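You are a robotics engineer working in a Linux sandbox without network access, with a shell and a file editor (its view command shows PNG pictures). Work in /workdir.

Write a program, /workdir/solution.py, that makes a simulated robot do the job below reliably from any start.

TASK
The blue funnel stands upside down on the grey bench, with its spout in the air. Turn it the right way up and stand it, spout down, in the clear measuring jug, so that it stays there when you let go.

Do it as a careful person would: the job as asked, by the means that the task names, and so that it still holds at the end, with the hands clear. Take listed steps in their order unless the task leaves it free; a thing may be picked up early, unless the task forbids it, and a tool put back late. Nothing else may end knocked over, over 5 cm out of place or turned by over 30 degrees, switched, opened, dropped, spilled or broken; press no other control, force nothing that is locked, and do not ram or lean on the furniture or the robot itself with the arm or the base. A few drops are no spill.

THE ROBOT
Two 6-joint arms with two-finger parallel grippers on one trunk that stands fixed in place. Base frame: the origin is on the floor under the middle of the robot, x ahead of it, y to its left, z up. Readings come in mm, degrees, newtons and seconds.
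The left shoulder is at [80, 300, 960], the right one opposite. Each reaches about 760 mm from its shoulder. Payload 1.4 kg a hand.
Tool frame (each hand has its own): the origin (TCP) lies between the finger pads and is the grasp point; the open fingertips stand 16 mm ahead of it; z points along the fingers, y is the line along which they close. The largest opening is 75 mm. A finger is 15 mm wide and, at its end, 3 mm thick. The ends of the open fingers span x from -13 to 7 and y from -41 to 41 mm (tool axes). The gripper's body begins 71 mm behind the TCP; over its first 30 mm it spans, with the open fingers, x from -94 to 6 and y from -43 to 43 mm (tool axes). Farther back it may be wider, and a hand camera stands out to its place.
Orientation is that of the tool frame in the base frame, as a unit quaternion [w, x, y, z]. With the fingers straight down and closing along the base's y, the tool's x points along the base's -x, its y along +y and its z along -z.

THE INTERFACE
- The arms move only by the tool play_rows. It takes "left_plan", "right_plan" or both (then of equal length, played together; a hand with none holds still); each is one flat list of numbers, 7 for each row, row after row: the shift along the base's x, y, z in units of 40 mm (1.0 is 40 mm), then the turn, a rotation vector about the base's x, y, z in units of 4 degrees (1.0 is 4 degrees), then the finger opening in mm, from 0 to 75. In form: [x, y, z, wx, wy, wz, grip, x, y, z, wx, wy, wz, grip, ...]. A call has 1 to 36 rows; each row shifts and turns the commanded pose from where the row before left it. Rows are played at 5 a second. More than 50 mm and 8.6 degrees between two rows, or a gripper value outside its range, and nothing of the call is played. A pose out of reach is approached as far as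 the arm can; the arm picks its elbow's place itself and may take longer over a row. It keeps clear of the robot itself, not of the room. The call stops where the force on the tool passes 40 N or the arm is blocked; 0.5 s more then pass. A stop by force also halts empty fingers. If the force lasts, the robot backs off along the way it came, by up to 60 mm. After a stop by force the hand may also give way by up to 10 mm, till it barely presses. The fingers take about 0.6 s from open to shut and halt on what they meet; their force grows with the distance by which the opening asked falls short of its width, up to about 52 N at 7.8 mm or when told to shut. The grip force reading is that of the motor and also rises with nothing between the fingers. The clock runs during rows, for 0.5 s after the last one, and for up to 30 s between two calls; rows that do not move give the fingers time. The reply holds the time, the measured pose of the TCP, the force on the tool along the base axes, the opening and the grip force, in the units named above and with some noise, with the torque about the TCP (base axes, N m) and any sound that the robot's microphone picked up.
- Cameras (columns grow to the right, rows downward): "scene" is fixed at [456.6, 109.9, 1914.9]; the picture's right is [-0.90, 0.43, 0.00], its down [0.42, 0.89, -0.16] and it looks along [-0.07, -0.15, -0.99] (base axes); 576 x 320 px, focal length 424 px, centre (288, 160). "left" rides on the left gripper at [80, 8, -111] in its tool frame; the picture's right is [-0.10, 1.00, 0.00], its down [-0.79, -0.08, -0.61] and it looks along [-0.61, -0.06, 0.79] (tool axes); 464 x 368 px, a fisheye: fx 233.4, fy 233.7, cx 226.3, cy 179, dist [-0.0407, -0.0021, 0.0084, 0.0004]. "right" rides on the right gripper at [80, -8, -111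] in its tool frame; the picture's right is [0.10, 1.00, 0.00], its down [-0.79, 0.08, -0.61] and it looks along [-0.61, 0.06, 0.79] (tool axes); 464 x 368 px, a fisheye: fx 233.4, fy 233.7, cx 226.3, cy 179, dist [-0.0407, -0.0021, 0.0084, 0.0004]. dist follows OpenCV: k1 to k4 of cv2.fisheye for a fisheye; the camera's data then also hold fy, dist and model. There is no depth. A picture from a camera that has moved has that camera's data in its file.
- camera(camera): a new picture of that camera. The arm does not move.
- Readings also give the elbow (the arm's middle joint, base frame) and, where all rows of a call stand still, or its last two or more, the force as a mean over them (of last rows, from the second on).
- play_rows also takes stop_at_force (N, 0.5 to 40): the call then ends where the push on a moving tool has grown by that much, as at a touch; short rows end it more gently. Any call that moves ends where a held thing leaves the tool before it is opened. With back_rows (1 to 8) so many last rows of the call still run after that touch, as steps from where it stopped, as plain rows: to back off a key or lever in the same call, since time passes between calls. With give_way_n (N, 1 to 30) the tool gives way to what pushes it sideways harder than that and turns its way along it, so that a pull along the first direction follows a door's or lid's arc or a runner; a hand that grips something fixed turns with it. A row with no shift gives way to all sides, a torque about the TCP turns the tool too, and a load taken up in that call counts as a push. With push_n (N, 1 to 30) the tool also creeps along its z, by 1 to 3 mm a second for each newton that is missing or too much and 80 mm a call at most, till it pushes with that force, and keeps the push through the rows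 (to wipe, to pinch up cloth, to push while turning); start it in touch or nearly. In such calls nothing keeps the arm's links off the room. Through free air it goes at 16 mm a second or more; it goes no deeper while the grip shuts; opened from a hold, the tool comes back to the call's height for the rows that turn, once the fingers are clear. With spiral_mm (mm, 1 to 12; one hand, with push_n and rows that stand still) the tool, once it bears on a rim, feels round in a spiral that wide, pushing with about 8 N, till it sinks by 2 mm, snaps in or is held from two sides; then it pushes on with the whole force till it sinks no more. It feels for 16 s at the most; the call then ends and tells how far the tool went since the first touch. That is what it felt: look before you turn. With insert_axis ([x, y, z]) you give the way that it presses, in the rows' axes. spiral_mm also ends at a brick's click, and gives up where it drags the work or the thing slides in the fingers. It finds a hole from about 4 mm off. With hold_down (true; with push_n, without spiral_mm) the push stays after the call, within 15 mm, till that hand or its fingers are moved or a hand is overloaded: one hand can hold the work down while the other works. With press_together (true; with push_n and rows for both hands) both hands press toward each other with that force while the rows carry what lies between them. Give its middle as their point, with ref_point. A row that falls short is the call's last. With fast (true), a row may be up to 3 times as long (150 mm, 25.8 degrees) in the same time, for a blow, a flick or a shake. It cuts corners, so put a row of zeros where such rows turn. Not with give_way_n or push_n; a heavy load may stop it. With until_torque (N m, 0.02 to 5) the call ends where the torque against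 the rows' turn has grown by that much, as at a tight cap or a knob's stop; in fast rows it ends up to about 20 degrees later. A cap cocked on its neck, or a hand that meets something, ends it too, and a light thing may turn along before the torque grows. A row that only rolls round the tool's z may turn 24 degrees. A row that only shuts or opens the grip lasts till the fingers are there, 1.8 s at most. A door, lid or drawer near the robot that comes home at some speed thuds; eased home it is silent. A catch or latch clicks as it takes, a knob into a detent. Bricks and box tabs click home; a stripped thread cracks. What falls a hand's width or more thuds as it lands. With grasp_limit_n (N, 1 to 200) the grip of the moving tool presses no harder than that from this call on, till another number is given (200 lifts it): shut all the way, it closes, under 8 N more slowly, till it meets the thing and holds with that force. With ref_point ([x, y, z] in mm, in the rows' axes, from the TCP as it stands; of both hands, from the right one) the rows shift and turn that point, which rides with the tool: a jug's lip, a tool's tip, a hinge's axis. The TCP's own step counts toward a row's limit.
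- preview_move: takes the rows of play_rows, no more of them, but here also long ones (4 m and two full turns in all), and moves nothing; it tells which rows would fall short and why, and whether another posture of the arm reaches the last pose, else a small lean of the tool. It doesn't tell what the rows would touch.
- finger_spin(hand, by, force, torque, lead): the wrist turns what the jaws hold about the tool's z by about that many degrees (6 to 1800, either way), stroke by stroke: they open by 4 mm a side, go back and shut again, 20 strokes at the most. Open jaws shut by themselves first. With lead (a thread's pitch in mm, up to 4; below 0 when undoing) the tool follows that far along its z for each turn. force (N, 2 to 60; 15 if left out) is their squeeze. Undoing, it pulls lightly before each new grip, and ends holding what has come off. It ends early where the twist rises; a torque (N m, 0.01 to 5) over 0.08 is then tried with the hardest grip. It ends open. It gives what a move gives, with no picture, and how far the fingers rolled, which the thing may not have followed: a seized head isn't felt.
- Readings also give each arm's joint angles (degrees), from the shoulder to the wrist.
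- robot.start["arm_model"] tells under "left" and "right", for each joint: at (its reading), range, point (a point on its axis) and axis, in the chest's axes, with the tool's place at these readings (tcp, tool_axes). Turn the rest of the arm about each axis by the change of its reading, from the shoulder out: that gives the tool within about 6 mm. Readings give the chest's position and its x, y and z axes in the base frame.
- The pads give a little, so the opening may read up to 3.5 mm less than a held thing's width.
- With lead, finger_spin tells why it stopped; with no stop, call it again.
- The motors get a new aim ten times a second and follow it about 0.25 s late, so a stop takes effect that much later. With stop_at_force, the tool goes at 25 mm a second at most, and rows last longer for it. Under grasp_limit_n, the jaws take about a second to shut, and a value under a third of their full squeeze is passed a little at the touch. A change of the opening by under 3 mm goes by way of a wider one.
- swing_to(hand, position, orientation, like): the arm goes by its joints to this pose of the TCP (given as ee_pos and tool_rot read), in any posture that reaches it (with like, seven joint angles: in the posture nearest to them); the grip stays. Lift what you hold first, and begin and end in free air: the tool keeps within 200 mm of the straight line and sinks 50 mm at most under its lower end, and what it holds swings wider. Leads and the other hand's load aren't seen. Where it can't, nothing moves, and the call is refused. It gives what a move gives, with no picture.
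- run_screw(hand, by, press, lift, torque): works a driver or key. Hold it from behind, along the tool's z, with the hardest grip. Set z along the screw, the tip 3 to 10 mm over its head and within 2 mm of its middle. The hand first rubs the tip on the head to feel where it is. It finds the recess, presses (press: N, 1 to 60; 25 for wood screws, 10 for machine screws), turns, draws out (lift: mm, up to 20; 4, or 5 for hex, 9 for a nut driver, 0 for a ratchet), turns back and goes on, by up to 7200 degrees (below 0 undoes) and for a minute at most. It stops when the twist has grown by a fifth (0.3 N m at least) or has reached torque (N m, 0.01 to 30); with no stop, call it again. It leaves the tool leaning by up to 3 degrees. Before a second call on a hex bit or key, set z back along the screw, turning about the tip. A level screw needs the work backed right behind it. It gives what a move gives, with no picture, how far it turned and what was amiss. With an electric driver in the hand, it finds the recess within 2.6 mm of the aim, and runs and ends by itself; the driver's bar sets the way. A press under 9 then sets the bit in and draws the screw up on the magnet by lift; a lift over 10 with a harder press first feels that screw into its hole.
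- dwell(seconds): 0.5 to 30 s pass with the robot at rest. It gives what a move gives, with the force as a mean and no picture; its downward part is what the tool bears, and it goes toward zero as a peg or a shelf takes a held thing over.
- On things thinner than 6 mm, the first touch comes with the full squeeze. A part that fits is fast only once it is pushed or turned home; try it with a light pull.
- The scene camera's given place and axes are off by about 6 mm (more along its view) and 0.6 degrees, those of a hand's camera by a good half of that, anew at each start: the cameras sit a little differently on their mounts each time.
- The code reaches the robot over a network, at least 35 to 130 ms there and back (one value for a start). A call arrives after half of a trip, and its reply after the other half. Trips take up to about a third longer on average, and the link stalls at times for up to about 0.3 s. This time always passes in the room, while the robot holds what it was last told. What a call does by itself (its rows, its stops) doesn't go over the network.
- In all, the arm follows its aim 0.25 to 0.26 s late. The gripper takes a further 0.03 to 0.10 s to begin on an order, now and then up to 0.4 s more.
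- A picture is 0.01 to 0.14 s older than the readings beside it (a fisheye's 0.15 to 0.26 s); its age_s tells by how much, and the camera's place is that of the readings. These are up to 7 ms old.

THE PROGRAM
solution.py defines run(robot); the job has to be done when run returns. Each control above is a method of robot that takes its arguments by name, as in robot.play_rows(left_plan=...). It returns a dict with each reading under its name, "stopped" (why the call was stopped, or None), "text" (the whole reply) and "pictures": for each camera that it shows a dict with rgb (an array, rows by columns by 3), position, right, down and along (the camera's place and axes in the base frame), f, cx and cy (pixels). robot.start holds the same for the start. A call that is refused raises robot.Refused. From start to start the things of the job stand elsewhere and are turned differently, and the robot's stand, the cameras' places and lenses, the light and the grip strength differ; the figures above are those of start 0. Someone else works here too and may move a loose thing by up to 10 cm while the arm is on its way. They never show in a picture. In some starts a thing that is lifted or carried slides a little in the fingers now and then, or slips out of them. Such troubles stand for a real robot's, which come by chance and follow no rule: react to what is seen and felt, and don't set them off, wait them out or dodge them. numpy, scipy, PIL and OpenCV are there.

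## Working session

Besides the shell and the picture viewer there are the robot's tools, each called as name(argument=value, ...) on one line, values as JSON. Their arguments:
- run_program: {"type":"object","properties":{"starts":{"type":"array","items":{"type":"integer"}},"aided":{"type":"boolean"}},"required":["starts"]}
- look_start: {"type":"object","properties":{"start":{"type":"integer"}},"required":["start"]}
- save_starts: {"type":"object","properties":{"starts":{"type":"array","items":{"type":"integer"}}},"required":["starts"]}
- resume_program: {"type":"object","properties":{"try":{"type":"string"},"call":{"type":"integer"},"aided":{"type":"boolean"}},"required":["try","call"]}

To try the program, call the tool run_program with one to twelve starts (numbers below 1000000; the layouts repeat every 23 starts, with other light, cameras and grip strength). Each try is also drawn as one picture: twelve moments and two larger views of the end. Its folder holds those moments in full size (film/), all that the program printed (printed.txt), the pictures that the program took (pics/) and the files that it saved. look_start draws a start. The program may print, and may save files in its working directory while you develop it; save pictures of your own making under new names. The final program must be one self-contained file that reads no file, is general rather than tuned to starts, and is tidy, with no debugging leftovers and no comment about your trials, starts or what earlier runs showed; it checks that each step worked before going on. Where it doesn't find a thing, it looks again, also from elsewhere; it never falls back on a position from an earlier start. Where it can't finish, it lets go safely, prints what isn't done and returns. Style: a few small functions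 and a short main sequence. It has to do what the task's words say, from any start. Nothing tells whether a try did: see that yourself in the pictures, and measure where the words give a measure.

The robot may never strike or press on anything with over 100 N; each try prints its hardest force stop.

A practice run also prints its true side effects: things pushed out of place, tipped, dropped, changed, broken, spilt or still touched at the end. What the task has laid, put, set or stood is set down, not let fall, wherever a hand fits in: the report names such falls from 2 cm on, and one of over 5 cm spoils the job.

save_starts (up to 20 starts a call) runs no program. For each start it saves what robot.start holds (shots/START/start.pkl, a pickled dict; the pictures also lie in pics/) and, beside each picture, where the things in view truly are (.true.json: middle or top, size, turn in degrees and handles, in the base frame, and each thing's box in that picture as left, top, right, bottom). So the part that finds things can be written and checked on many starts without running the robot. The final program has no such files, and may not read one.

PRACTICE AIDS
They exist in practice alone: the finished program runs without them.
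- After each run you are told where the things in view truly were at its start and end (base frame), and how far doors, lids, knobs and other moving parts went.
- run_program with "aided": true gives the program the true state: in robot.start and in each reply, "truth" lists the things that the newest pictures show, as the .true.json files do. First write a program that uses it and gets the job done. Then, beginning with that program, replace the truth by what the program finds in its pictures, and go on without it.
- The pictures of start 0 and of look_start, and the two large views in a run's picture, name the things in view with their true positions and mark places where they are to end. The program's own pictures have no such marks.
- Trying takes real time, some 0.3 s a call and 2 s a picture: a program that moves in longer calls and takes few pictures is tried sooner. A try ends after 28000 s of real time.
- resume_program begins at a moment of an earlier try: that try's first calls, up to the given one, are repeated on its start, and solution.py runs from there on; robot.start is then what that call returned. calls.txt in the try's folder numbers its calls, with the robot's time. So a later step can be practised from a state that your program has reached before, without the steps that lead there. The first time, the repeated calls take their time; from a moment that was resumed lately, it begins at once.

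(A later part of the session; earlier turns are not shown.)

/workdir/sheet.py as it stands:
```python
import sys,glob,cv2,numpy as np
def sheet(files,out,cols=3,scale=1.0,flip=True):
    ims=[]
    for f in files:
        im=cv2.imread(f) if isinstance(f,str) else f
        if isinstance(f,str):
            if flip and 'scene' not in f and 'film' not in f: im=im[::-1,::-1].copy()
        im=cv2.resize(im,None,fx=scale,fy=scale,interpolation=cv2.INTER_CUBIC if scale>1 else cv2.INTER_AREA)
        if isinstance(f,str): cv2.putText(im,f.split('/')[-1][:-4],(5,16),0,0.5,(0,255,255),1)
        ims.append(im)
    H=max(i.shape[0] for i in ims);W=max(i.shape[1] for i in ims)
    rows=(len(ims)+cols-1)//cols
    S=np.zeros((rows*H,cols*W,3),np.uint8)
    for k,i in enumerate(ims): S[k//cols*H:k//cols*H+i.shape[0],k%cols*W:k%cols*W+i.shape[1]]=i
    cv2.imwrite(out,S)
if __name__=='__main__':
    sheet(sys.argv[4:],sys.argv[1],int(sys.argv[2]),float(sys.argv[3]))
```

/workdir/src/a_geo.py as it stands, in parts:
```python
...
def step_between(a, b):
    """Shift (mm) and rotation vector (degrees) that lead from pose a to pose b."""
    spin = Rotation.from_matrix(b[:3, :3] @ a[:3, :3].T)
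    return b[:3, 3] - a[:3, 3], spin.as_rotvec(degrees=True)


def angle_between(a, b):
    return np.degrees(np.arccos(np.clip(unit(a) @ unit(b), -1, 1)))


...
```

```bash
cd /workdir && cat src/f_steps.py src/z_debug.py summ.py
```

```text
# ----------------------------------------------------------------- looking

ROUGH = np.array([25, 25, 25, 5, 5, 5])
FINE = np.array([8, 8, 8, 2, 2, 2])
IN_JUG = shift(0, 0, JUG_HEIGHT + 9) @ turn("y", 180)


def distance(a, b):
    return norm(a[:3, 3] - b[:3, 3])


def lookout(hand, point):
    """A tool pose from which the hand's camera sees the things around this point."""
    poses = [shift(*point) @ turn("zy", bearing(hand, point), slope) @ shift(-reach, 0, 0)
             @ turn("y", 110) @ shift(-80, 0, 111) for reach, slope in ((305, 38), (340, 30), (390, 24))]
    return max(poses, key=lambda pose: min(slack(hand, pose), 8))


def search(arms, find, good, name):
    """Look over the bench with one camera after the other until `find` gives a good fit."""
    for hand in SIDE:
        arms.park(hand)
    for camera in ("scene", "left", "right", "scene"):
        pic = arms.look(camera)
        pose, fit = find(pic)
        if np.all(np.array(fit) > good):
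            return pose, pic
    raise Trouble(f"no camera shows the {name}")


def see_funnel(arms, hand, guess, spread=FINE):
    """The funnel near a guess, by the hand's camera, and the picture."""
    pic = arms.look(hand)
    funnel, fit = fit_funnel(pic, guess, spread)
    if fit < 0.55:
        funnel, fit = max((funnel, fit), fit_funnel(pic, guess, ROUGH * [1, 1, 1, 3, 3, 3]), key=lambda f: f[1])
    if fit < 0.45:
        raise Trouble(f"the {hand} camera does not show the funnel where it should be")
    return funnel, pic


def check_hold(arms, hand):
    """Make sure that the hand still holds the funnel and note how. Gives the picture."""
    if arms.reading[hand + "_opening"] < 2:
        raise Trouble(f"the funnel is not in the {hand} hand")
    funnel, pic = see_funnel(arms, hand, arms.tool(hand) @ arms.held[hand])
    arms.held[hand] = inv(arms.tool(hand)) @ funnel
    return pic


def tab_checked(pic, funnel):
    turned, seen = with_tab(pic, funnel)
    return turned if seen > 0.5 else funnel


# --------------------------------------------------------------- the steps

def survey(arms):
    funnel, pic = search(arms, find_funnel, 0.75, "funnel")
    arms.jug = search(arms, find_jug, (0.3, 0.05), "jug")[0]
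    for hand in SIDE: find_funnel(p := arms.look(hand)); find_jug(p)
    return tab_checked(pic, funnel)


def take(arms, hand, funnel, grip):
    """Go in by the hand's own camera and shut the fingers on the funnel."""
    for gap in (60, 30):
        arms.go(hand, backed(funnel @ grip, gap))
        seen, _ = see_funnel(arms, hand, funnel)
        if distance(seen, funnel) > 25:
            raise Trouble("the funnel has moved")
        funnel = seen
    arms.opening[hand] = 40
    arms.go(hand, funnel @ grip, 40)
    arms.grip(hand, 0)
    held = inv(arms.tool(hand)) @ see_funnel(arms, hand, arms.tool(hand) @ inv(grip))[0]
    _say("!take", (held @ grip)[:3, 3], arms.reading[hand + "_opening"])
    if not 2 < arms.reading[hand + "_opening"] < 20 or np.any(np.abs((held @ grip)[:3, 3]) > [14, 12, 8]):
        raise Trouble(f"the {hand} hand did not get a good hold of the funnel")
    arms.held[hand] = held


def pick_up(arms, funnel):
    hand, grip = plan_pick(funnel, arms.jug)
    arms.travel(hand, lookout(hand, place(funnel, [0, 0, 50])))
    seen, pic = see_funnel(arms, hand, funnel, ROUGH)
    if distance(seen, funnel) > 65:
        raise Trouble("the funnel has moved")
    arms.travel(hand, backed(seen @ grip, 80))
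    take(arms, hand, seen, grip)
    arms.move_by(hand, 50 * UP)
    check_hold(arms, hand)
    return hand


def hand_over(arms):
    """Pass the funnel from the left hand, which has its spout, to the right, which takes its rim."""
    funnel, azimuth = plan_hand_over(arms.held["left"], arms.jug)
    arms.travel("left", funnel @ inv(arms.held["left"]))
    check_hold(arms, "left")
    funnel = arms.tool("left") @ arms.held["left"]
    arms.travel("right", backed(funnel @ rim_grip(azimuth), 105))
    funnel = tab_checked(*see_funnel(arms, "right", funnel, ROUGH)[::-1])
    azimuth = max(range(0, 360, 10), key=lambda a: rim_merit(funnel, a, funnel @ inv(arms.held["left"]), arms.jug))
    take(arms, "right", funnel, rim_grip(azimuth))
    del arms.held["left"]
    arms.grip("left", 75)
    arms.back_off("left", 70)
    arms.park("left")
    check_hold(arms, "right")


def see_jug(arms, hand, spread):
    """Check the hold and the jug by the hand's camera. Tells how far the jug is from where it was thought."""
    jug, fit = fit_jug(check_hold(arms, hand), arms.jug, np.array(spread))
    if fit[0] < 0.12 or fit[1] < 0.06:
        return np.inf
    off, arms.jug = distance(jug @ IN_JUG, arms.jug @ IN_JUG), jug
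    return off


def hover_over_jug(arms, hand):
    for _ in range(5):
        arms.travel(hand, plan_seating(hand, arms.held[hand], arms.jug)[0])
        off = see_jug(arms, hand, [25, 25, 20, 3, 3, 15])
        if off < 20:
            return
        if off == np.inf:
            arms.jug = search(arms, find_jug, (0.3, 0.05), "jug")[0]
    raise Trouble("the jug is not found under the hand")


def lower_into_jug(arms, hand):
    for _ in range(3):
        hover_over_jug(arms, hand)
        for stage in (1, 2, 2):
            arms.go(hand, plan_seating(hand, arms.held[hand], arms.jug)[stage], 40)
            if see_jug(arms, hand, [5, 5, 4, 1, 1, 2]) > 15:
                break
        else:
            return
        arms.go(hand, over_jug(arms.jug, arms.held[hand], bearing(hand, arms.jug[:3, 3]), 45, 180, 42))
    raise Trouble("the funnel could not be lined up with the jug")


def release(arms, hand):
    """Open the fingers while the hand rises, so that the outer one slides out over the jug's rim."""
    funnel = arms.tool(hand) @ arms.held.pop(hand)
    _say("before", (inv(frame(arms.jug[:3, 3], arms.jug[:3, 2], funnel[:3, 3] - arms.tool(hand)[:3, 3])) @ funnel)[:3, 3], angle_between(arms.jug[:3, 2], -funnel[:3, 2]))
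    outward = unit((arms.tool(hand)[:3, 3] - funnel[:3, 3]) * [1, 1, 0])
    arms.play(hand, [(-2.4 * arms.tool(hand)[:3, 2], np.zeros(3))] * 7, [0, 14, 22, 30, 38, 46, 50])
    arms.move_by(hand, 45 * outward + 25 * UP, 40)
    funnel, _ = see_funnel(arms, hand, arms.jug @ IN_JUG, np.array([8, 8, 8, 6, 6, 6]))
    _say("after", (inv(arms.jug) @ funnel)[:3, 3], angle_between(arms.jug[:3, 2], -funnel[:3, 2]))
    arms.park(hand)
    fit_funnel(arms.look("scene"), funnel, ROUGH)


def run(robot):
    arms = Arms(robot)
    for _ in range(3):
        try:
            hand = pick_up(arms, survey(arms))
            if not by_rim(arms.held[hand]):
                hand_over(arms)
            lower_into_jug(arms, "right")
            return release(arms, "right")
        except Trouble as trouble:
            _say("!trouble", trouble)
            print(trouble)
            arms.held = {hand: held for hand, held in arms.held.items() if arms.reading[hand + "_opening"] > 2}
            if arms.held:
                return
            for hand in SIDE:
                arms.grip(hand, 75)
                arms.back_off(hand, 50)


# ---- development only
import pickle as _pk, time as _time, traceback as _tb
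np.set_printoptions(precision=1, suppress=True, linewidth=200)
_LOG = []; _PICS = []; _OUT = []
def _say(*a):
    _OUT.append(" ".join(str(x) for x in a))
def _pid(pic):
    for i, p in enumerate(_PICS):
        if p is pic: return i
    _PICS.append(pic); return len(_PICS) - 1
_depth = [0]
def _wrap(name):
    f = globals()[name]
    def g(pic, *a, **k):
        _depth[0] += 1; t = _time.process_time()
        try: r = f(pic, *a, **k)
        finally: _depth[0] -= 1
        if _depth[0] == 0:
            guess = next((x for x in a if getattr(x, "shape", None) == (4, 4)), None)
            _LOG.append(dict(fn=name, pic=_pid(pic), guess=guess, out=r, args=[x for x in a if getattr(x, "shape", None) == (6,)]))
            T = r[0] if isinstance(r, tuple) else r
            _say("  ", name, "pic", _pid(pic), T[:3, 3], np.round(T[:3, 2] * 100), *(("d", *step_between(guess, T)) if guess is not None else ()), "q", np.round(100 * np.array(r[1])) if isinstance(r, tuple) else "", "%.1fs" % (_time.process_time() - t))
        return r
    globals()[name] = g
for _n in ("fit_funnel", "find_funnel", "with_tab", "fit_jug", "find_jug"): _wrap(_n)
class _Robot:
    def __init__(self, r): self.r = r; self.start = r.start; self.Refused = r.Refused; self.n = 0; self.last = r.start
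    def __getattr__(self, name):
        def call(**k):
            out = getattr(self.r, name)(**k); self.n += 1
            if name == "camera":
                p = out["pictures"][k["camera"]]; p["name"] = k["camera"]; p["call"] = self.n; p["truth"] = out.get("truth")
                p["reading"] = {a: b for a, b in self.last.items() if a not in ("pictures", "text", "arm_model")}
                _say(self.n, "camera", k["camera"], "pic", _pid(p))
            elif "time" in out:
                self.last = out
                h = "left" if "left_plan" in k or k.get("hand") == "left" else "right"
                extra = [l for l in out["text"].split("\n") if not l.startswith(("time", "left_", "right_", "chest")) and "joints allow" not in l]
                _say(self.n, "t%.0f" % out["time"], h, len(k.get(h + "_plan", [])) // 7, np.array(out[h + "_ee_pos"]), "q", np.round(np.delete(out[h + "_joint angles"], 2)).astype(int), "F", np.round(out[h + "_contact_force"]).astype(int), "o", out[h + "_opening"], out[h + "_finger_force"], out["stopped"] or "", *extra)
                if out["stopped"] or extra: print(self.n, h, out["stopped"], *extra)
            return out
        return call
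_run = run
def run(robot):
    try:
        _run(_Robot(robot))
    except Exception:
        print(_tb.format_exc()[-700:])
    finally:
        _pk.dump((_LOG, _PICS), open("log.pkl", "wb")); open("trace.txt", "w").write("\n".join(_OUT) + "\n")
from dev import *
import sys
u=lambda a:np.array([np.cos(np.radians(a)),np.sin(np.radians(a)),0])
for d in sorted(sum([glob.glob(f'runs/{a}*') for a in sys.argv[1:]],[]),key=lambda s:(s[:8],int(s.split('start')[1]))):
    LOG,PICS=pickle.load(open(d+'/log.pkl','rb'))
    tr=open(d+'/trace.txt').read().split('\n')
    ft=[180-t['tilt'] for p in PICS[-3:] for t in (p['truth'] or []) if t['name']=='funnel']
    import re
    print(d[5:],'true tilt',ft,*[re.sub(r'np.float64|\s+',' ',re.sub(r'(\.\d)\d+',r'\1',l)).replace('stages ((40, 140, 35), ','') for l in tr if l.startswith(('before','after','stages','!'))])
```

```bash
cd /workdir && ls runs | tail -20 && python3 summ.py 021 && cat runs/021*start18/trace.txt && cat dev.py exp.sh show.py
```

```text
013_start3
014_start7
015_start14
016_start3
017_start7
018_start14
019_start3
020_start11
021_start11
021_start14
021_start16
021_start17
021_start18
021_start19
021_start20
021_start21
021_start22
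021_start23
021_start24
021_start7
021_start7 true tilt [2, 2, 2] !trouble the funnel has moved !take [-4.3 -0.5 5.7] 16.4 !take [-5.5 -0. -4.9] 5.6 before [ 8.6 0.5 179.3] 0.4 after [ 0.3 -0.9 154.2] 3.9
021_start11 true tilt [2, 8, 8] !trouble the funnel has moved !take [-4.2 -0.8 5.3] 16.2 !take [-3.7 2.3 -3.5] 7.8 before [ 9.6 -3.2 186. ] 0.4 after [ -5.8 -0.1 158. ] 9.9
021_start14 true tilt [3, 2, 2] !take [ 2.6 -0.7 2.7] 15.5 !take [-7. 1.6 -2. ] 6.3 before [ 11. -1.7 173.6] 1.1 after [ 2.2 -1.6 151. ] 1.7
021_start16 true tilt [2, 1, 1] !take [0.3 0. 0.8] 16.3 !take [-10.5 3.6 -0.7] 7.9 before [ 12.3 -0.5 170.6] 0.4 after [ 2.3 1. 153.6] 1.8
021_start17 true tilt [9, 9, 9] !take [-0.4 1. -0.2] 16.3 !take [ 1.4 2.9 -0.5] 7.8 before [ 8.3 -2.6 157. ] 0.8 after [ -2. 1.4 155. ] 6.7
021_start18 true tilt [5, 18, 18] !take [ 1.5 -2.4 0.6] 14.7 !take [-2.3 1.1 -2.9] 6.7 before [ 8.9 -0.6 183.2] 6.0 after [ -3.7 -3.7 154.2] 17.5
021_start19 true tilt [2, 1, 1] !take [ 1.7 -1.3 0.8] 15.2 !take [-4. 5.8 -2.1] 8.0 before [ 9.1 0.8 175.3] 0.7 after [ -2.1 2.9 150.1] 2.8
021_start20 true tilt [3, 3, 3] !take [-0.3 -1.9 -0.3] 15.8 !take [-9.8 4.2 -3.8] 5.7 before [ 8.3 -1.8 175.6] 0.2 after [ 4.7 -0.4 154.3] 0.8
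021_start21 true tilt [3, 3, 3] !take [ 0.3 -2.5 0.9] 16.1 !take [-4.9 5.4 -2. ] 7.8 before [ 11.1 -1.4 171.2] 0.4 after [ -5.7 8. 149.7] 2.0
021_start22 true tilt [2, 7, 7] !trouble the funnel has moved !take [ 3.9 -3.7 -0.8] 14.3 !take [-4.7 -0.5 0.9] 8.2 before [ 7.3 -2.4 171.5] 0.4 after [ -0.3 -0.3 155.5] 8.5
021_start23 true tilt [3, 1, 1] !take [ 1.6 -6.1 0.7] 15.7 !take [-4.3 -2. -3.5] 6.6 before [ 8.5 -2.6 177.8] 0.4 after [ -3. 1.1 155. ] 4.1
021_start24 true tilt [11, 12, 12] !take [ 0.5 -0.9 -0.1] 16.6 !take [-4.8 2.3 -4.2] 6.8 before [ 5.5 0.1 200.8] 13.3 after [ -0.9 -0.2 155.2] 14.6
1 t3 left 13 [ 274.1  391.4 1021.3] q [-28 -24 116  61  77 -25] F [2 0 1] o 74.9 0.0 
2 t7 right 14 [ 270.4 -391.1 1019.2] q [-29 -25 117  62  76 -25] F [1 0 2] o 74.9 0.1 
3 camera scene pic 0
   find_funnel pic 0 [470.  211.1 850. ] [  0.   0. 100.] q 96.0 2.9s
4 camera scene pic 1
   find_jug pic 1 [ 643.4 -180.5  850. ] [  0.   0. 100.] q [73. 35.] 0.3s
5 camera left pic 2
   find_funnel pic 2 [468.8 215.1 849.9] [ -0.  -0. 100.] q 99.0 0.8s
   find_jug pic 2 [ 640.9 -162.2  850. ] [  0.   0. 100.] q [22. -1.] 0.3s
6 camera right pic 3
   find_funnel pic 3 [493.3 229.6 850.1] [ -0.   0. 100.] q 77.0 0.7s
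   find_jug pic 3 [ 712.7 -163.   850. ] [  0.   0. 100.] q [16.  1.] 0.3s
   with_tab pic 0 [470.  211.1 850. ] [  0.   0. 100.] d [0. 0. 0.] [ -0.  -0. -70.] q 98.0 0.0s
7 t15 left 12 [ 350.3  236.4 1033.5] q [ 12 -13 107  55  90   0] F [-3  1 -2] o 74.9 0.0 
8 camera left pic 4
   fit_funnel pic 4 [470.7 206.2 849.7] [ -2.   1. 100.] d [ 0.8 -4.9 -0.2] [-0.6 -1.2  0.6] q 97.0 0.1s
9 t17 left 7 [ 421.9  217.1 1008.6] q [ 13  -6 111  33  92   2] F [0 0 1] o 74.9 0.1 
10 t19 left 5 [431.5 213.6 990.1] q [ 14  -3 113  29  92   3] F [0 1 2] o 74.9 0.1 
11 t20 left 4 [428.9 214.9 985.9] q [ 14  -4 113  29  92   3] F [2 0 2] o 74.9 0.1 
12 t22 left 4 [428.8 213.6 986.1] q [ 14  -4 113  29  92   3] F [-1  0 -1] o 74.9 0.1 
13 camera left pic 5
   fit_funnel pic 5 [469.4 205.3 851.7] [ -2.   1. 100.] d [-1.3 -1.   2. ] [-0.1 -0.1  0.2] q 97.0 0.1s
14 t24 left 6 [444.2 211.  971.8] q [ 14   0 113  25  92   3] F [-3  1 -1] o 74.9 0.1 
15 t25 left 4 [448.4 210.  968.9] q [ 14   1 113  25  92   3] F [-3  1 -2] o 74.9 0.0 
16 camera left pic 6
   fit_funnel pic 6 [468.9 206.6 851.4] [ -0.   1. 100.] d [-0.5  1.3 -0.3] [0.2 1.3 0.3] q 93.0 0.1s
17 t27 left 7 [467.3 206.  947.1] q [ 13   7 112  21  92   3] F [-4  0  0] o 40.0 0.1 
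18 t28 left 4 [471.1 207.  947.3] q [ 13   8 111  21  92   3] F [-4  0 -1] o 40.0 0.0 
19 t30 left 4 [470.8 206.9 947.7] q [ 13   8 110  22  92   3] F [-3  0 -1] o 40.0 0.1 
20 t32 left 5 [471.1 207.3 947.8] q [ 13   8 110  22  92   3] F [-2  0 -1] o 14.7 59.7 
21 camera left pic 7
   fit_funnel pic 7 [467.4 205.4 851.4] [  3.  -0. 100.] d [-3.6 -0.9 -1.4] [0.8 1.5 0.5] q 86.0 0.1s
!take [ 1.5 -2.4  0.6] 14.7
22 t34 left 8 [470.9 206.7 989. ] q [ 13   7 101  33  92   3] F [-1  0 -3] o 14.7 59.9 
23 camera left pic 8
   fit_funnel pic 8 [465.8 205.6 892.3] [  5.  -1. 100.] d [ 0.2  0.5 -0.4] [0.2 0.6 0.6] q 87.0 0.1s
24 t40 left 24 [ 526.7  166.7 1124.7] q [-3 22 76 40 38 81] F [-3 -1 -2] o 14.7 59.9 
25 camera left pic 9
   fit_funnel pic 9 [ 522.3   69.6 1123.6] [  3. 100.   6.] d [ 1.4 -0.4  0.4] [ 1.7 -0.8  2.4] q 83.0 0.1s
26 t45 right 25 [ 402.8   -7.  1100.4] q [ 35  -7 139 -52  74  -4] F [ 0 -1  3] o 74.9 0.1 
27 camera right pic 10
   fit_funnel pic 10 [ 500.3   72.5 1158.2] [ 5. 99. 13.] d [-22.    2.8  34.5] [ 4.2 -1.4 -0.9] q 82.0 0.1s
   with_tab pic 10 [ 500.3   72.5 1158.2] [ 5. 99. 13.] d [0. 0. 0.] [0. 0. 0.] q 99.0 0.0s
28 t50 right 17 [ 408.8   29.4 1178.9] q [ 36  -4 104  -4  74  18] F [-3 -2 -4] o 74.9 0.1 
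29 t51 right 4 [ 408.1   28.7 1183.5] q [ 36  -4 103  -2  73  19] F [-3 -1 -3] o 74.9 0.0 
30 camera right pic 11
   fit_funnel pic 11 [ 511.8   74.5 1151.8] [ 4. 99. 13.] d [11.5  2.  -6.3] [-0.3 -0.   0.3] q 81.0 0.1s
31 t53 right 7 [ 438.2   51.7 1174.2] q [36  4 96 -3 73 19] F [-4 -3 -3] o 74.9 0.0 
32 t54 right 4 [ 440.6   53.6 1172.6] q [36  5 95 -4 73 19] F [-4 -3 -2] o 74.9 0.1 
33 t56 right 4 [ 441.1   54.5 1175.2] q [36  4 95 -4 74 18] F [0 0 0] o 74.9 0.0 
34 camera right pic 12
   fit_funnel pic 12 [ 508.6   75.3 1150.7] [ 4. 99. 12.] d [-3.2  0.8 -1.2] [-0. -0. -0.] q 78.0 0.1s
35 t58 right 7 [ 452.2   77.1 1173.2] q [38 10 90 -4 75 18] F [-3 -4 -2] o 40.0 0.0 
36 t59 right 4 [ 454.7   78.4 1169.9] q [38 10 90 -4 75 18] F [-2 -2 -3] o 40.0 0.0 
37 t61 right 5 [ 454.9   79.6 1172.2] q [38 10 90 -4 75 20] F [-3 -3  0] o 6.7 59.9 
38 camera right pic 13
   fit_funnel pic 13 [ 506.9   74.3 1154.5] [  4. 100.   7.] d [-1.8 -2.7  2.7] [-3.7  0.3  0.7] q 69.0 0.1s
!take [-2.3  1.1 -2.9] 6.7
39 t63 left 5 [ 527.4  167.6 1126.2] q [-3 22 76 40 38 81] F [-3  0 -1] o 74.6 0.0 
40 t66 left 9 [ 498.2  220.6 1149.8] q [-11  20  70  56  33  71] F [ 2  0 -1] o 74.6 0.1 
41 t71 left 23 [ 271.9  390.1 1029.6] q [-29 -24 114  64  75 -26] F [2 2 2] o 74.6 0.0 
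42 camera right pic 14
   fit_funnel pic 14 [ 507.    63.1 1153.4] [10. 99. -3.] d [ -0.3 -10.6  -1.3] [-5.5  0.5 -3.7] q 30.0 0.1s
   fit_funnel pic 14 [ 503.9   60.8 1152.8] [ 21.  97. -13.] d [ -3.4 -13.   -2. ] [-10.4   5.2 -10.4] q 80.0 0.1s
43 t77 right 24 [ 566.3 -195.  1124.5] q [ 14   6  96  14  83 -85] F [2 0 0] o 5.1 60.0 
44 camera right pic 15
   fit_funnel pic 15 [ 604.4 -185.8 1164.3] [ 64.  14. -75.] d [ 0.7  1.6 -0.6] [0.2 0.1 0.3] q 81.0 0.1s
   fit_jug pic 15 [ 643.3 -172.4  875.4] [ -5.  -1. 100.] d [-0.2  8.1 25.4] [ 0.8 -2.7 -0.3] q [48. 41.] 0.2s
45 t79 right 5 [ 549.4 -194.1 1155.3] q [ 15   1  97  14  84 -84] F [4 2 2] o 5.1 59.5 
46 camera right pic 16
   fit_funnel pic 16 [ 584.7 -185.9 1197. ] [ 69.  14. -71.] d [-0.4 -0.2 -0.4] [-0.1  0.1 -0.3] q 86.0 0.1s
   fit_jug pic 16 [ 644.1 -168.4  876.5] [ -5.  -1. 100.] d [0.8 4.  1.1] [-0.1 -0.1 -0.9] q [44. 51.] 0.2s
47 t84 right 23 [ 567.9 -185.  1069.3] q [ 15  23  68  49  83 -82] F [-5 -1  0] o 5.1 59.3 
48 t86 right 5 [ 573.1 -184.3 1060.6] q [ 15  25  66  51  83 -83] F [-6 -1  0] o 5.1 59.5 
49 camera right pic 17
   fit_funnel pic 17 [ 624.3 -173.6 1078.8] [ 24.   4. -97.] d [ 0.3 -0.7  0. ] [-0.4  0.3 -0.1] q 81.0 0.1s
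   fit_jug pic 17 [ 645.3 -173.3  869.6] [ -5.  -1. 100.] d [ 1.2 -4.8 -6.8] [-0.1  0.1 -0.1] q [37. 24.] 0.2s
50 t88 right 7 [ 593.5 -183.7 1042.8] q [ 14  36  49  61  81 -84] F [-3 -1  1] o 5.1 59.7 
51 t90 right 4 [ 592.5 -184.  1035.1] q [ 14  37  50  61  81 -84] F [2 2 1] o 5.1 60.5 
52 t91 right 4 [ 592.  -184.8 1035.7] q [ 14  36  50  61  82 -84] F [1 0 0] o 5.1 60.6 
53 camera right pic 18
   fit_funnel pic 18 [ 644.6 -173.9 1048.7] [ 14.   3. -99.] d [-0.2 -0.4  0.7] [ 0.1 -0.   0. ] q 79.0 0.1s
   fit_jug pic 18 [ 646.6 -175.3  867. ] [ -5.   0. 100.] d [ 1.3 -2.  -2.6] [-0.7 -0.2  0.8] q [32. 21.] 0.2s
54 t93 right 4 [ 594.  -185.  1036.3] q [ 14  36  51  60  82 -84] F [5 2 1] o 5.1 60.0 
55 camera right pic 19
   fit_funnel pic 19 [ 646.4 -173.1 1049.6] [ 15.   3. -99.] d [ 0.1  0.3 -0.4] [-0.1 -0.  -0.2] q 78.0 0.1s
   fit_jug pic 19 [ 646.8 -174.2  866.2] [ -5.  -0. 100.] d [ 0.2  1.1 -0.8] [ 0.1  0.1 -0. ] q [27. 21.] 0.2s
before [  8.9  -0.6 183.2] 6.0099595335805684
56 t95 right 9 [ 588.7 -188.3 1048.7] q [ 14  35  50  62  82 -84] F [ 1  0 -2] o 50.2 0.0 
57 t98 right 10 [ 544.7 -200.  1079. ] q [ 14  24  60  63  82 -84] F [6 2 3] o 50.2 0.2 
58 camera right pic 20
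   fit_funnel pic 20 [ 642.5 -178.4 1020.3] [ 34.   6. -94.] d [ 3.4 -4.   0.3] [  3.3 -17.2  -0. ] q 89.0 0.1s
after [ -3.7  -3.7 154.2] 17.54033027298619
59 t103 right 23 [ 268.9 -390.4 1026.8] q [-28 -25 115  63  77 -25] F [1 0 2] o 50.2 0.0 
60 camera scene pic 21
   fit_funnel pic 21 [ 651.1 -183.6  987.7] [ 25.   3. -97.] d [  8.7  -5.2 -32.7] [-1.6  5.4  0.6] q 95.0 0.1s
import glob,json,pickle
for _f in sorted(glob.glob('/workdir/src/[a-y]_*.py')): exec(compile(open(_f).read(),_f,'exec'))
from vis import loadpic,truth,start
from sheet import sheet
np.set_printoptions(precision=2,suppress=True,linewidth=170)
def yaw(T): return np.degrees(np.arctan2(T[1,0],T[0,0]))
def draw(pic,funnels=(),jugs=(),pts=None,scale=2,crop=None,flip=None):
    im=pic['rgb'][:,:,::-1]
    if 'dist' in pic: im=(255*(im/255)**.7).astype(np.uint8)
    im=cv2.resize(im,None,fx=scale,fy=scale,interpolation=cv2.INTER_CUBIC)
    dot=lambda U,c:[cv2.circle(im,tuple(((u+.5)*scale).astype(int).tolist()),1,c,-1) for u in U if np.abs(u).max()<3000]
    for T in funnels:
        for z,r in FUNNEL_PROFILE[:1]+FUNNEL_PROFILE[2:]: dot(project(pic,place(T,cylinder(r,around(40 if r>20 else 8),z))),(0,255,255))
        dot(project(pic,place(T,[[68,0,1],[76,0,1]])),(0,0,255))
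    for T in jugs:
        a=around(40); dot(project(pic,place(T,cylinder(59.2+12*np.exp(-((a-np.pi)/.34)**2),a,144.5))),(0,0,255)); dot(project(pic,place(T,cylinder(46,around(24),3))),(0,0,255))
        dot(project(pic,place(T,[[80,0,132],[94,0,132]])),(255,0,255))
    if pts is not None: dot(pts,(0,255,0))
    if crop is not None:
        c=(project(pic,crop[0])+.5)*scale; im=cv2.getRectSubPix(im,(crop[1],)*2,(float(int(c[0])),float(int(c[1]))))
    return im[::-1,::-1].copy() if 'dist' in pic else im
def label(im,t): cv2.putText(im,str(t),(5,16),0,0.5,(0,255,255),1); return im
cat src/[a-y]_*.py > solution.py && cat >> solution.py <<EOT

def run(robot):
    arms = Arms(robot)
    hand = "right"
    arms.opening[hand] = 0
    tool = arms.tool(hand)
    far = unit(tool[:3, 2] * [1, 1, 0])
    def tilt():
        r = robot.camera(camera=hand)
        return [(t["name"][:3], t["centre"], t["tilt"]) for t in r["truth"] if t["name"] in ("funnel", "measuring jug")]
    if $1:
        arms.go(hand, shift(*(far * $1 + UP * $2)) @ tool, 20)
    out = [tilt()]
    $3
    out.append(tilt())
    arms.follow(hand, [arms.tool(hand), shift(*(-50 * far + UP * 30)) @ arms.tool(hand)], 40)
    out.append(tilt())
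    print(*out, sep="\n")
EOT
cat src/z_debug.py >> solution.py
from dev import *
import sys
d=glob.glob(f'runs/{sys.argv[1]}*')[0]
LOG,PICS=pickle.load(open(d+'/log.pkl','rb'))
sel=[int(a) for a in sys.argv[2].split(',')] if len(sys.argv)>2 and sys.argv[2]!='all' else range(len(PICS))
sc=float(sys.argv[3]) if len(sys.argv)>3 else .4
ims=[]
for i in sel:
    p=PICS[i]; L=[l for l in LOG if l['pic']==i]
    F=[l['out'][0] for l in L if 'funnel' in l['fn'] or (l['fn']=='with_tab' and l['out'][1]>.5)][-1:]; J=[l['out'][0] for l in L if 'jug' in l['fn']][-1:]
    im=draw(p,F,J)
    if p['name']=='scene': im=cv2.resize(im,(928,516),interpolation=cv2.INTER_AREA)
    ims.append(label(cv2.resize(im,None,fx=sc,fy=sc,interpolation=cv2.INTER_AREA),f"{i} {p['name']}"))
sheet(ims,'pics/a.png',min(len(ims),int(1900/928/sc)))
```

```bash
cd /workdir && ls runs/021*start18 runs/021*start18/film && cat runs/021*start18/calls.txt | tail -20; cat t13.py t11.py
```

```text
runs/021_start18:
calls.txt
film
film.png
log.pkl
pics
printed.txt
solution.py
trace.txt

runs/021_start18/film:
00_0s.png
01_7s.png
02_15s.png
03_20s.png
04_34s.png
05_45s.png
06_58s.png
07_71s.png
08_84s.png
09_90s.png
10_103s.png
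11_103s.png
41 71.0 s play_rows
42 71.0 s camera
43 76.7 s play_rows
44 76.8 s camera
45 78.7 s play_rows
46 78.7 s camera
47 84.2 s play_rows
48 85.8 s play_rows
49 85.9 s camera
50 88.1 s play_rows
51 89.5 s play_rows
52 90.9 s play_rows
53 91.0 s camera
54 92.6 s play_rows
55 92.7 s camera
56 95.3 s play_rows
57 97.9 s play_rows
58 97.9 s camera
59 103.2 s play_rows
60 103.3 s camera
from dev import *
def ok(hand,F,grips):
    best=-99
    for g in grips:
        t=F@g; b=t@shift(0,0,-50)
        r=slack(hand,t,b,shift(0,0,40)@t)
        if r<5: continue
        c=min(room(moved_balls(p,HAND_BALLS),NO_JUG) for p in (t,b))
        best=max(best,min(r,c+5))
    return best>5
SP=[spout_grip(a,l)@shift(0,0,0) for a in range(0,360,15) for l in (40,55,70,85)]
SP2=[shift(0,0,-8)@spout_grip(a,l)@turn('z',f) for a in range(0,360,15) for l in (85,100,115) for f in (0,180)]
RIM=[rim_grip(a) for a in range(0,360,15)]
RIMF=[g@turn('z',180) for g in RIM]
lying=resting_poses()[1]
print('heading of spout: 0,30,...; S left spout, R right rim, r right rim flipped, s right spout, l left rim, x left spout steep')
for x in (420,520,620,700):
    row=[]
    for y in (300,150,0,-150,-300):
        s=''
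        for h in range(0,360,30):
            F=shift(x,y,BENCH)@turn('z',h)@shift(-30,0,0)@lying
            s+='R' if ok('right',F,RIM) else 'r' if ok('right',F,RIMF) else 'S' if ok('left',F,SP) else 's' if ok('right',F,SP) else 'l' if ok('left',F,RIM+RIMF) else 'x' if ok('left',F,SP2) else '.'
        F=shift(x,y,BENCH)
        row.append(s+'|'+('S' if ok('left',F,SP) else 's' if ok('right',F,SP) else '.'))
    print(x,*row)
from dev import *
import time
for s in range(23):
    F,y,J,jy=truth(s); f=shift(*F)@turn('z',y); j=shift(*J)@turn('z',jy); t=time.time()
    h,g=plan_pick(f,j); t1=time.time()-t; lo=lookout('left',place(f,[0,0,50])); H,az=plan_hand_over(inv(g),j); t2=time.time()-t-t1; held=inv(rim_grip(az))
    P=plan_seating('right',held,j)
    print(s,h,round(angle_between(g[:3,2],-UP)),lo[:3,3].round(),round(slack('left',lo)),joints_for('left',H@g).round(),joints_for('right',H@rim_grip(az)).round(),round(rim_merit(H,az,H@g,j)),[round(slack('right',p)) for p in P],round(angle_between((P[2]@held)[:3,2],-UP)),round(t1,1),round(t2,1),round(time.time()-t-t1-t2,1))
```

View /workdir/runs/021_start18/film.png

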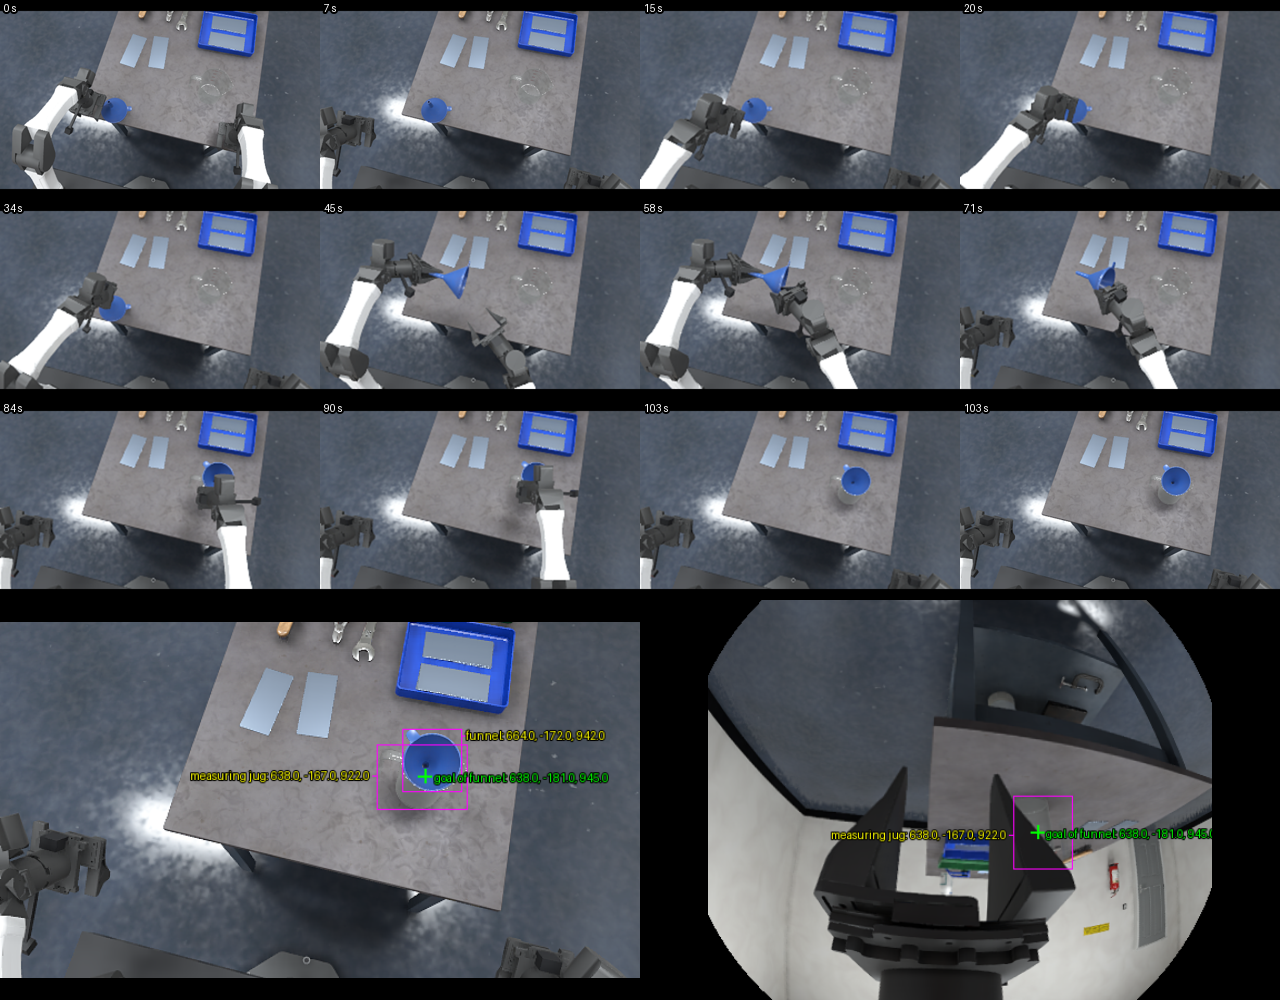

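```bash
cd /workdir && cat > slides.py <<'EOF'
from dev import *
import sys
for d in sorted(sum([glob.glob(f'runs/{a}*') for a in sys.argv[1:]],[]),key=lambda s:(s[:8],int(s.split('start')[1]))):
    LOG,PICS=pickle.load(open(d+'/log.pkl','rb'))
    last={}
    for l in LOG:
        if l['fn']=='fit_funnel': last[l['pic']]=l
    s=''
    for i,l in last.items():
        p=PICS[i]
        if p['name']!='scene' and p['reading'][p['name']+'_opening']<20:
            m,r=step_between(l['guess'],l['out'][0]); s+=f" {p['name'][0]}{norm(m):.0f}/{angle_between(l['guess'][:3,2],l['out'][0][:3,2]):.0f}({p['reading'][p['name']+'_opening']:.0f},{100*l['out'][1]:.0f})"
    print(d[5:],s)
EOF
python3 slides.py 009 010 021; cat runs/021_start7/printed.txt; python3 t11.py
```

```text
009_start0  l7/2(14,81) l1/3(14,82) r11/5(8,66) r3/3(8,69) r1/1(8,78) r1/1(8,77) r1/0(8,74)
009_start1  l4/2(16,88) l1/1(16,79) r9/6(8,63) r3/5(8,73) r3/3(8,77) r1/0(7,77) r1/0(7,75)
009_start2  l1/2(16,87) l2/1(16,77) r15/3(7,48) r9/6(7,66) r4/2(7,70) r2/0(7,70) r2/0(7,70)
009_start3  l3/4(14,88) l1/3(14,79) r7/5(8,66) r3/3(8,75) r2/1(8,74) r1/0(8,79) r1/0(8,79)
009_start4  l3/2(16,85) l2/2(16,81) r7/4(6,62) r6/7(5,73) r2/0(5,76) r1/0(5,78) r1/0(5,74)
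009_start5  l5/2(16,85) l2/2(16,84) r4/3(8,58) r6/6(8,70) r1/1(8,80) r2/0(8,81) r2/0(8,75)
010_start0  l6/2(14,83) l1/2(14,83) r8/5(8,63) r6/7(8,76) r1/2(8,81) r1/0(8,78) r1/0(8,80) r0/0(8,80)
010_start3  l2/4(14,89) l1/3(14,80) r8/5(6,67) r6/7(5,76) r2/1(5,81) r1/0(5,75) r1/0(5,84) r0/0(5,83)
010_start6  l3/0(16,81) l3/1(16,68) r2/1(8,79) r5/5(8,80) r1/2(8,77) r8/8(7,73) r2/1(7,80) r1/0(7,80)
010_start7  l1/1(17,75) l4/1(17,73) r3/3(8,74) r4/2(8,71) r3/2(8,77) r3/0(8,75) r1/0(8,79) r1/0(8,78)
010_start8  l3/2(16,90) l28/4(13,61) r5/3(6,69) r11/12(5,73) r2/1(4,78) r1/0(4,77) r1/0(4,78) r0/0(4,76)
010_start9  l5/1(17,83) l1/0(17,77) r8/4(8,59) r7/7(7,78) r2/0(7,81) r1/0(7,84) r0/1(7,83) r1/0(7,79)
010_start10  l4/2(15,84) l2/2(15,84) r7/4(8,63) r6/7(7,74) r1/0(7,79) r1/0(7,79) r1/0(7,82) r0/0(7,79)
010_start11  l0/5(16,83) l7/4(16,75) r8/8(6,61) r7/9(5,69) r2/1(5,72) r3/0(5,63)
010_start12  l7/1(16,76) l4/1(16,67) r3/2(6,78) r11/12(5,78) r2/0(5,82) r1/0(5,86) r1/0(5,84) r0/0(5,82)
010_start13  l3/1(16,83) l2/1(16,75) r4/3(8,74) r3/5(7,74) r1/2(7,79) r3/2(7,77) r2/1(7,79) r1/2(7,80)
010_start14  l8/1(14,84) l3/0(14,62) r8/4(8,68) r4/6(8,64) r1/1(8,76) r1/0(8,73) r1/1(8,77) r0/0(8,72)
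010_start15  l5/2(14,78) l2/2(14,80) r7/3(6,63) r9/10(6,78) r1/0(6,81) r0/0(6,84) r1/0(6,86) r0/0(6,85)
021_start7  l0/4(16,73) l0/2(16,75) l1/4(16,74) r9/4(6,63) r6/7(5,77) r3/1(5,72) r3/0(5,72) r0/0(5,74) r1/0(5,74)
021_start11  l1/4(16,79) l0/2(16,81) l1/4(16,77) r6/5(8,62) r9/10(6,70) r2/1(6,76) r0/0(6,74) r3/0(6,72) r1/0(6,77) r0/0(6,75)
021_start14  l4/1(16,92) l2/1(15,88) l3/0(15,63) r8/4(6,67) r5/6(6,70) r2/1(5,74) r0/0(5,73) r1/0(5,69) r1/0(5,72) r0/0(5,75)
021_start16  l2/1(16,84) l1/1(16,82) l1/2(16,82) r11/6(8,57) r1/2(8,65) r4/2(8,71) r1/0(8,78) r1/0(8,81) r1/0(8,79)
021_start17  l2/1(16,87) l1/0(16,87) l3/2(16,75) r3/1(8,69) r20/16(7,53) r3/1(7,57) r1/0(7,58) r2/0(7,55) r1/1(7,64) r1/1(7,62)
021_start18  l4/2(15,86) l1/1(15,87) l1/3(15,83) r4/4(7,69) r14/15(5,80) r2/0(5,81) r1/0(5,86) r1/1(5,81) r1/0(5,79) r1/0(5,78)
021_start19  l4/2(15,89) l1/0(15,90) l2/3(15,85) r8/6(8,62) r3/3(8,71) r3/1(8,72) r3/0(8,69) r1/0(8,75) r0/0(8,78)
021_start20  l3/2(16,86) l1/0(16,83) l2/3(16,79) r12/9(6,54) r2/3(6,62) r2/1(6,73) r2/0(6,79) r1/0(6,80) r1/0(6,77)
021_start21  l3/1(16,83) l1/1(16,79) l1/2(16,82) r8/3(8,68) r8/8(7,79) r1/1(7,80) r1/0(7,81) r2/0(7,81) r0/0(7,80) r1/0(7,79)
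021_start22  l6/0(14,77) l0/0(14,81) l3/2(14,67) r5/2(8,75) r5/5(8,79) r8/8(7,84) r1/1(7,83) r1/0(7,84) r1/0(7,84)
021_start23  l6/1(16,89) l0/0(16,88) l2/2(16,83) r7/3(7,62) r7/8(6,73) r3/1(6,76) r2/0(6,79) r1/0(6,78) r0/0(6,78)
021_start24  l3/2(17,87) l1/0(17,88) l2/0(17,79) r8/6(7,61) r7/9(6,78) r2/0(6,77) r0/0(6,76) r1/0(6,85) r1/0(6,76) r1/0(6,78)
the funnel has moved
0 left 40 [ 386.  205. 1036.] 35 [ -1.   6. 125. -45.  49.  89.] [31. 22. 69. 21. 56. 12.] 37 [30, 34, 34] 0 0.1 0.1 0.0
1 left 40 [ 376.  198. 1036.] 35 [ -1.   6. 125. -45.  49.  89.] [ 34.  13. 112. -42.  60.  -5.] 30 [29, 32, 20] 0 0.1 0.1 0.0
2 left 40 [ 392.  269. 1036.] 35 [ -1.   6. 125. -45.  49.  89.] [31. 22. 69. 21. 56. 12.] 30 [30, 34, 34] 0 0.1 0.1 0.0
3 left 50 [ 538.  161. 1036.] 24 [-2. 18. 81. 36. 45. 84.] [ 42.  12. 113. -41.  83.  -7.] 39 [29, 32, 33] 0 0.1 0.1 0.0
4 left 40 [ 391.  204. 1036.] 35 [ -1.   6. 125. -45.  49.  89.] [ 33.  11. 105. -26.  60.   0.] 31 [30, 34, 34] 0 0.1 0.1 0.0
5 left 40 [ 368.  227. 1036.] 34 [ -1.   6. 125. -45.  49.  89.] [ 34.  13. 112. -42.  60.  -5.] 35 [30, 32, 33] 0 0.1 0.1 0.0
6 left 40 [ 340.  156. 1036.] 34 [ -1.   6. 125. -45.  49.  89.] [ 34.  13. 112. -42.  60.  -5.] 33 [30, 35, 35] 0 0.1 0.1 0.0
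7 left 40 [ 438.  115. 1036.] 33 [ -1.   6. 125. -45.  49.  89.] [ 34.  13. 112. -42.  60.  -5.] 30 [30, 33, 34] 0 0.1 0.1 0.0
8 left 40 [ 447.  231. 1036.] 34 [-3. 24. 76. 38. 34. 80.] [ 42.  15. 117. -55.  82. -15.] 25 [30, 33, 33] 0 0.1 0.1 0.0
9 left 40 [ 418.  211. 1036.] 35 [ -1.   6. 125. -45.  49.  89.] [31. 22. 69. 21. 56. 12.] 37 [30, 33, 34] 0 0.1 0.1 0.0
10 left 40 [ 449.  256. 1036.] 34 [ -1.   6. 125. -45.  49.  89.] [31. 22. 69. 21. 56. 12.] 37 [30, 33, 33] 0 0.1 0.1 0.0
11 left 50 [ 528.  159. 1036.] 25 [-2. 18. 81. 36. 45. 84.] [ 42.  12. 113. -41.  83.  -7.] 39 [29, 32, 33] 0 0.1 0.1 0.0
12 left 40 [ 470.  134. 1036.] 32 [ -1.   6. 125. -45.  49.  89.] [ 34.  13. 112. -42.  60.  -5.] 41 [29, 32, 15] 0 0.1 0.1 0.0
13 left 40 [ 357.   92. 1036.] 35 [ -1.   6. 125. -45.  49.  89.] [32. 16. 84.  5. 58.  9.] 34 [31, 35, 35] 0 0.1 0.1 0.0
14 left 40 [ 364.  201. 1036.] 34 [ -1.   6. 125. -45.  49.  89.] [31. 22. 69. 21. 56. 12.] 30 [30, 33, 34] 0 0.1 0.1 0.0
15 left 40 [ 417.  212. 1036.] 35 [-3. 24. 76. 38. 34. 80.] [37. 18. 75. 15. 76. 20.] 35 [31, 35, 35] 0 0.1 0.1 0.0
16 left 40 [ 403.  169. 1036.] 35 [-3. 24. 76. 38. 34. 80.] [ 42.  12. 113. -41.  83.  -7.] 39 [30, 33, 33] 0 0.1 0.1 0.0
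17 left 40 [ 363.  240. 1036.] 34 [ -1.   6. 125. -45.  49.  89.] [31. 22. 69. 21. 56. 12.] 37 [31, 35, 35] 0 0.1 0.1 0.0
18 left 40 [ 350.  236. 1036.] 33 [ -1.   6. 125. -45.  49.  89.] [ 34.  13. 112. -42.  60.  -5.] 41 [29, 32, 33] 0 0.1 0.1 0.0
19 left 40 [ 368.  218. 1036.] 34 [ -1.   6. 125. -45.  49.  89.] [ 33.  11. 105. -26.  60.   0.] 28 [30, 34, 34] 0 0.1 0.1 0.0
20 left 40 [ 426.  153. 1036.] 34 [-3. 24. 76. 38. 34. 80.] [ 42.  15. 117. -55.  82. -15.] 25 [30, 32, 33] 0 0.1 0.1 0.0
21 left 40 [ 462.  118. 1036.] 32 [ -1.   6. 125. -45.  49.  89.] [ 34.  13. 112. -42.  60.  -5.] 40 [30, 33, 34] 0 0.1 0.1 0.0
22 left 40 [ 400.  164. 1036.] 35 [ -1.   6. 125. -45.  49.  89.] [ 34.  13. 112. -42.  60.  -5.] 29 [30, 34, 34] 0 0.1 0.1 0.0
```

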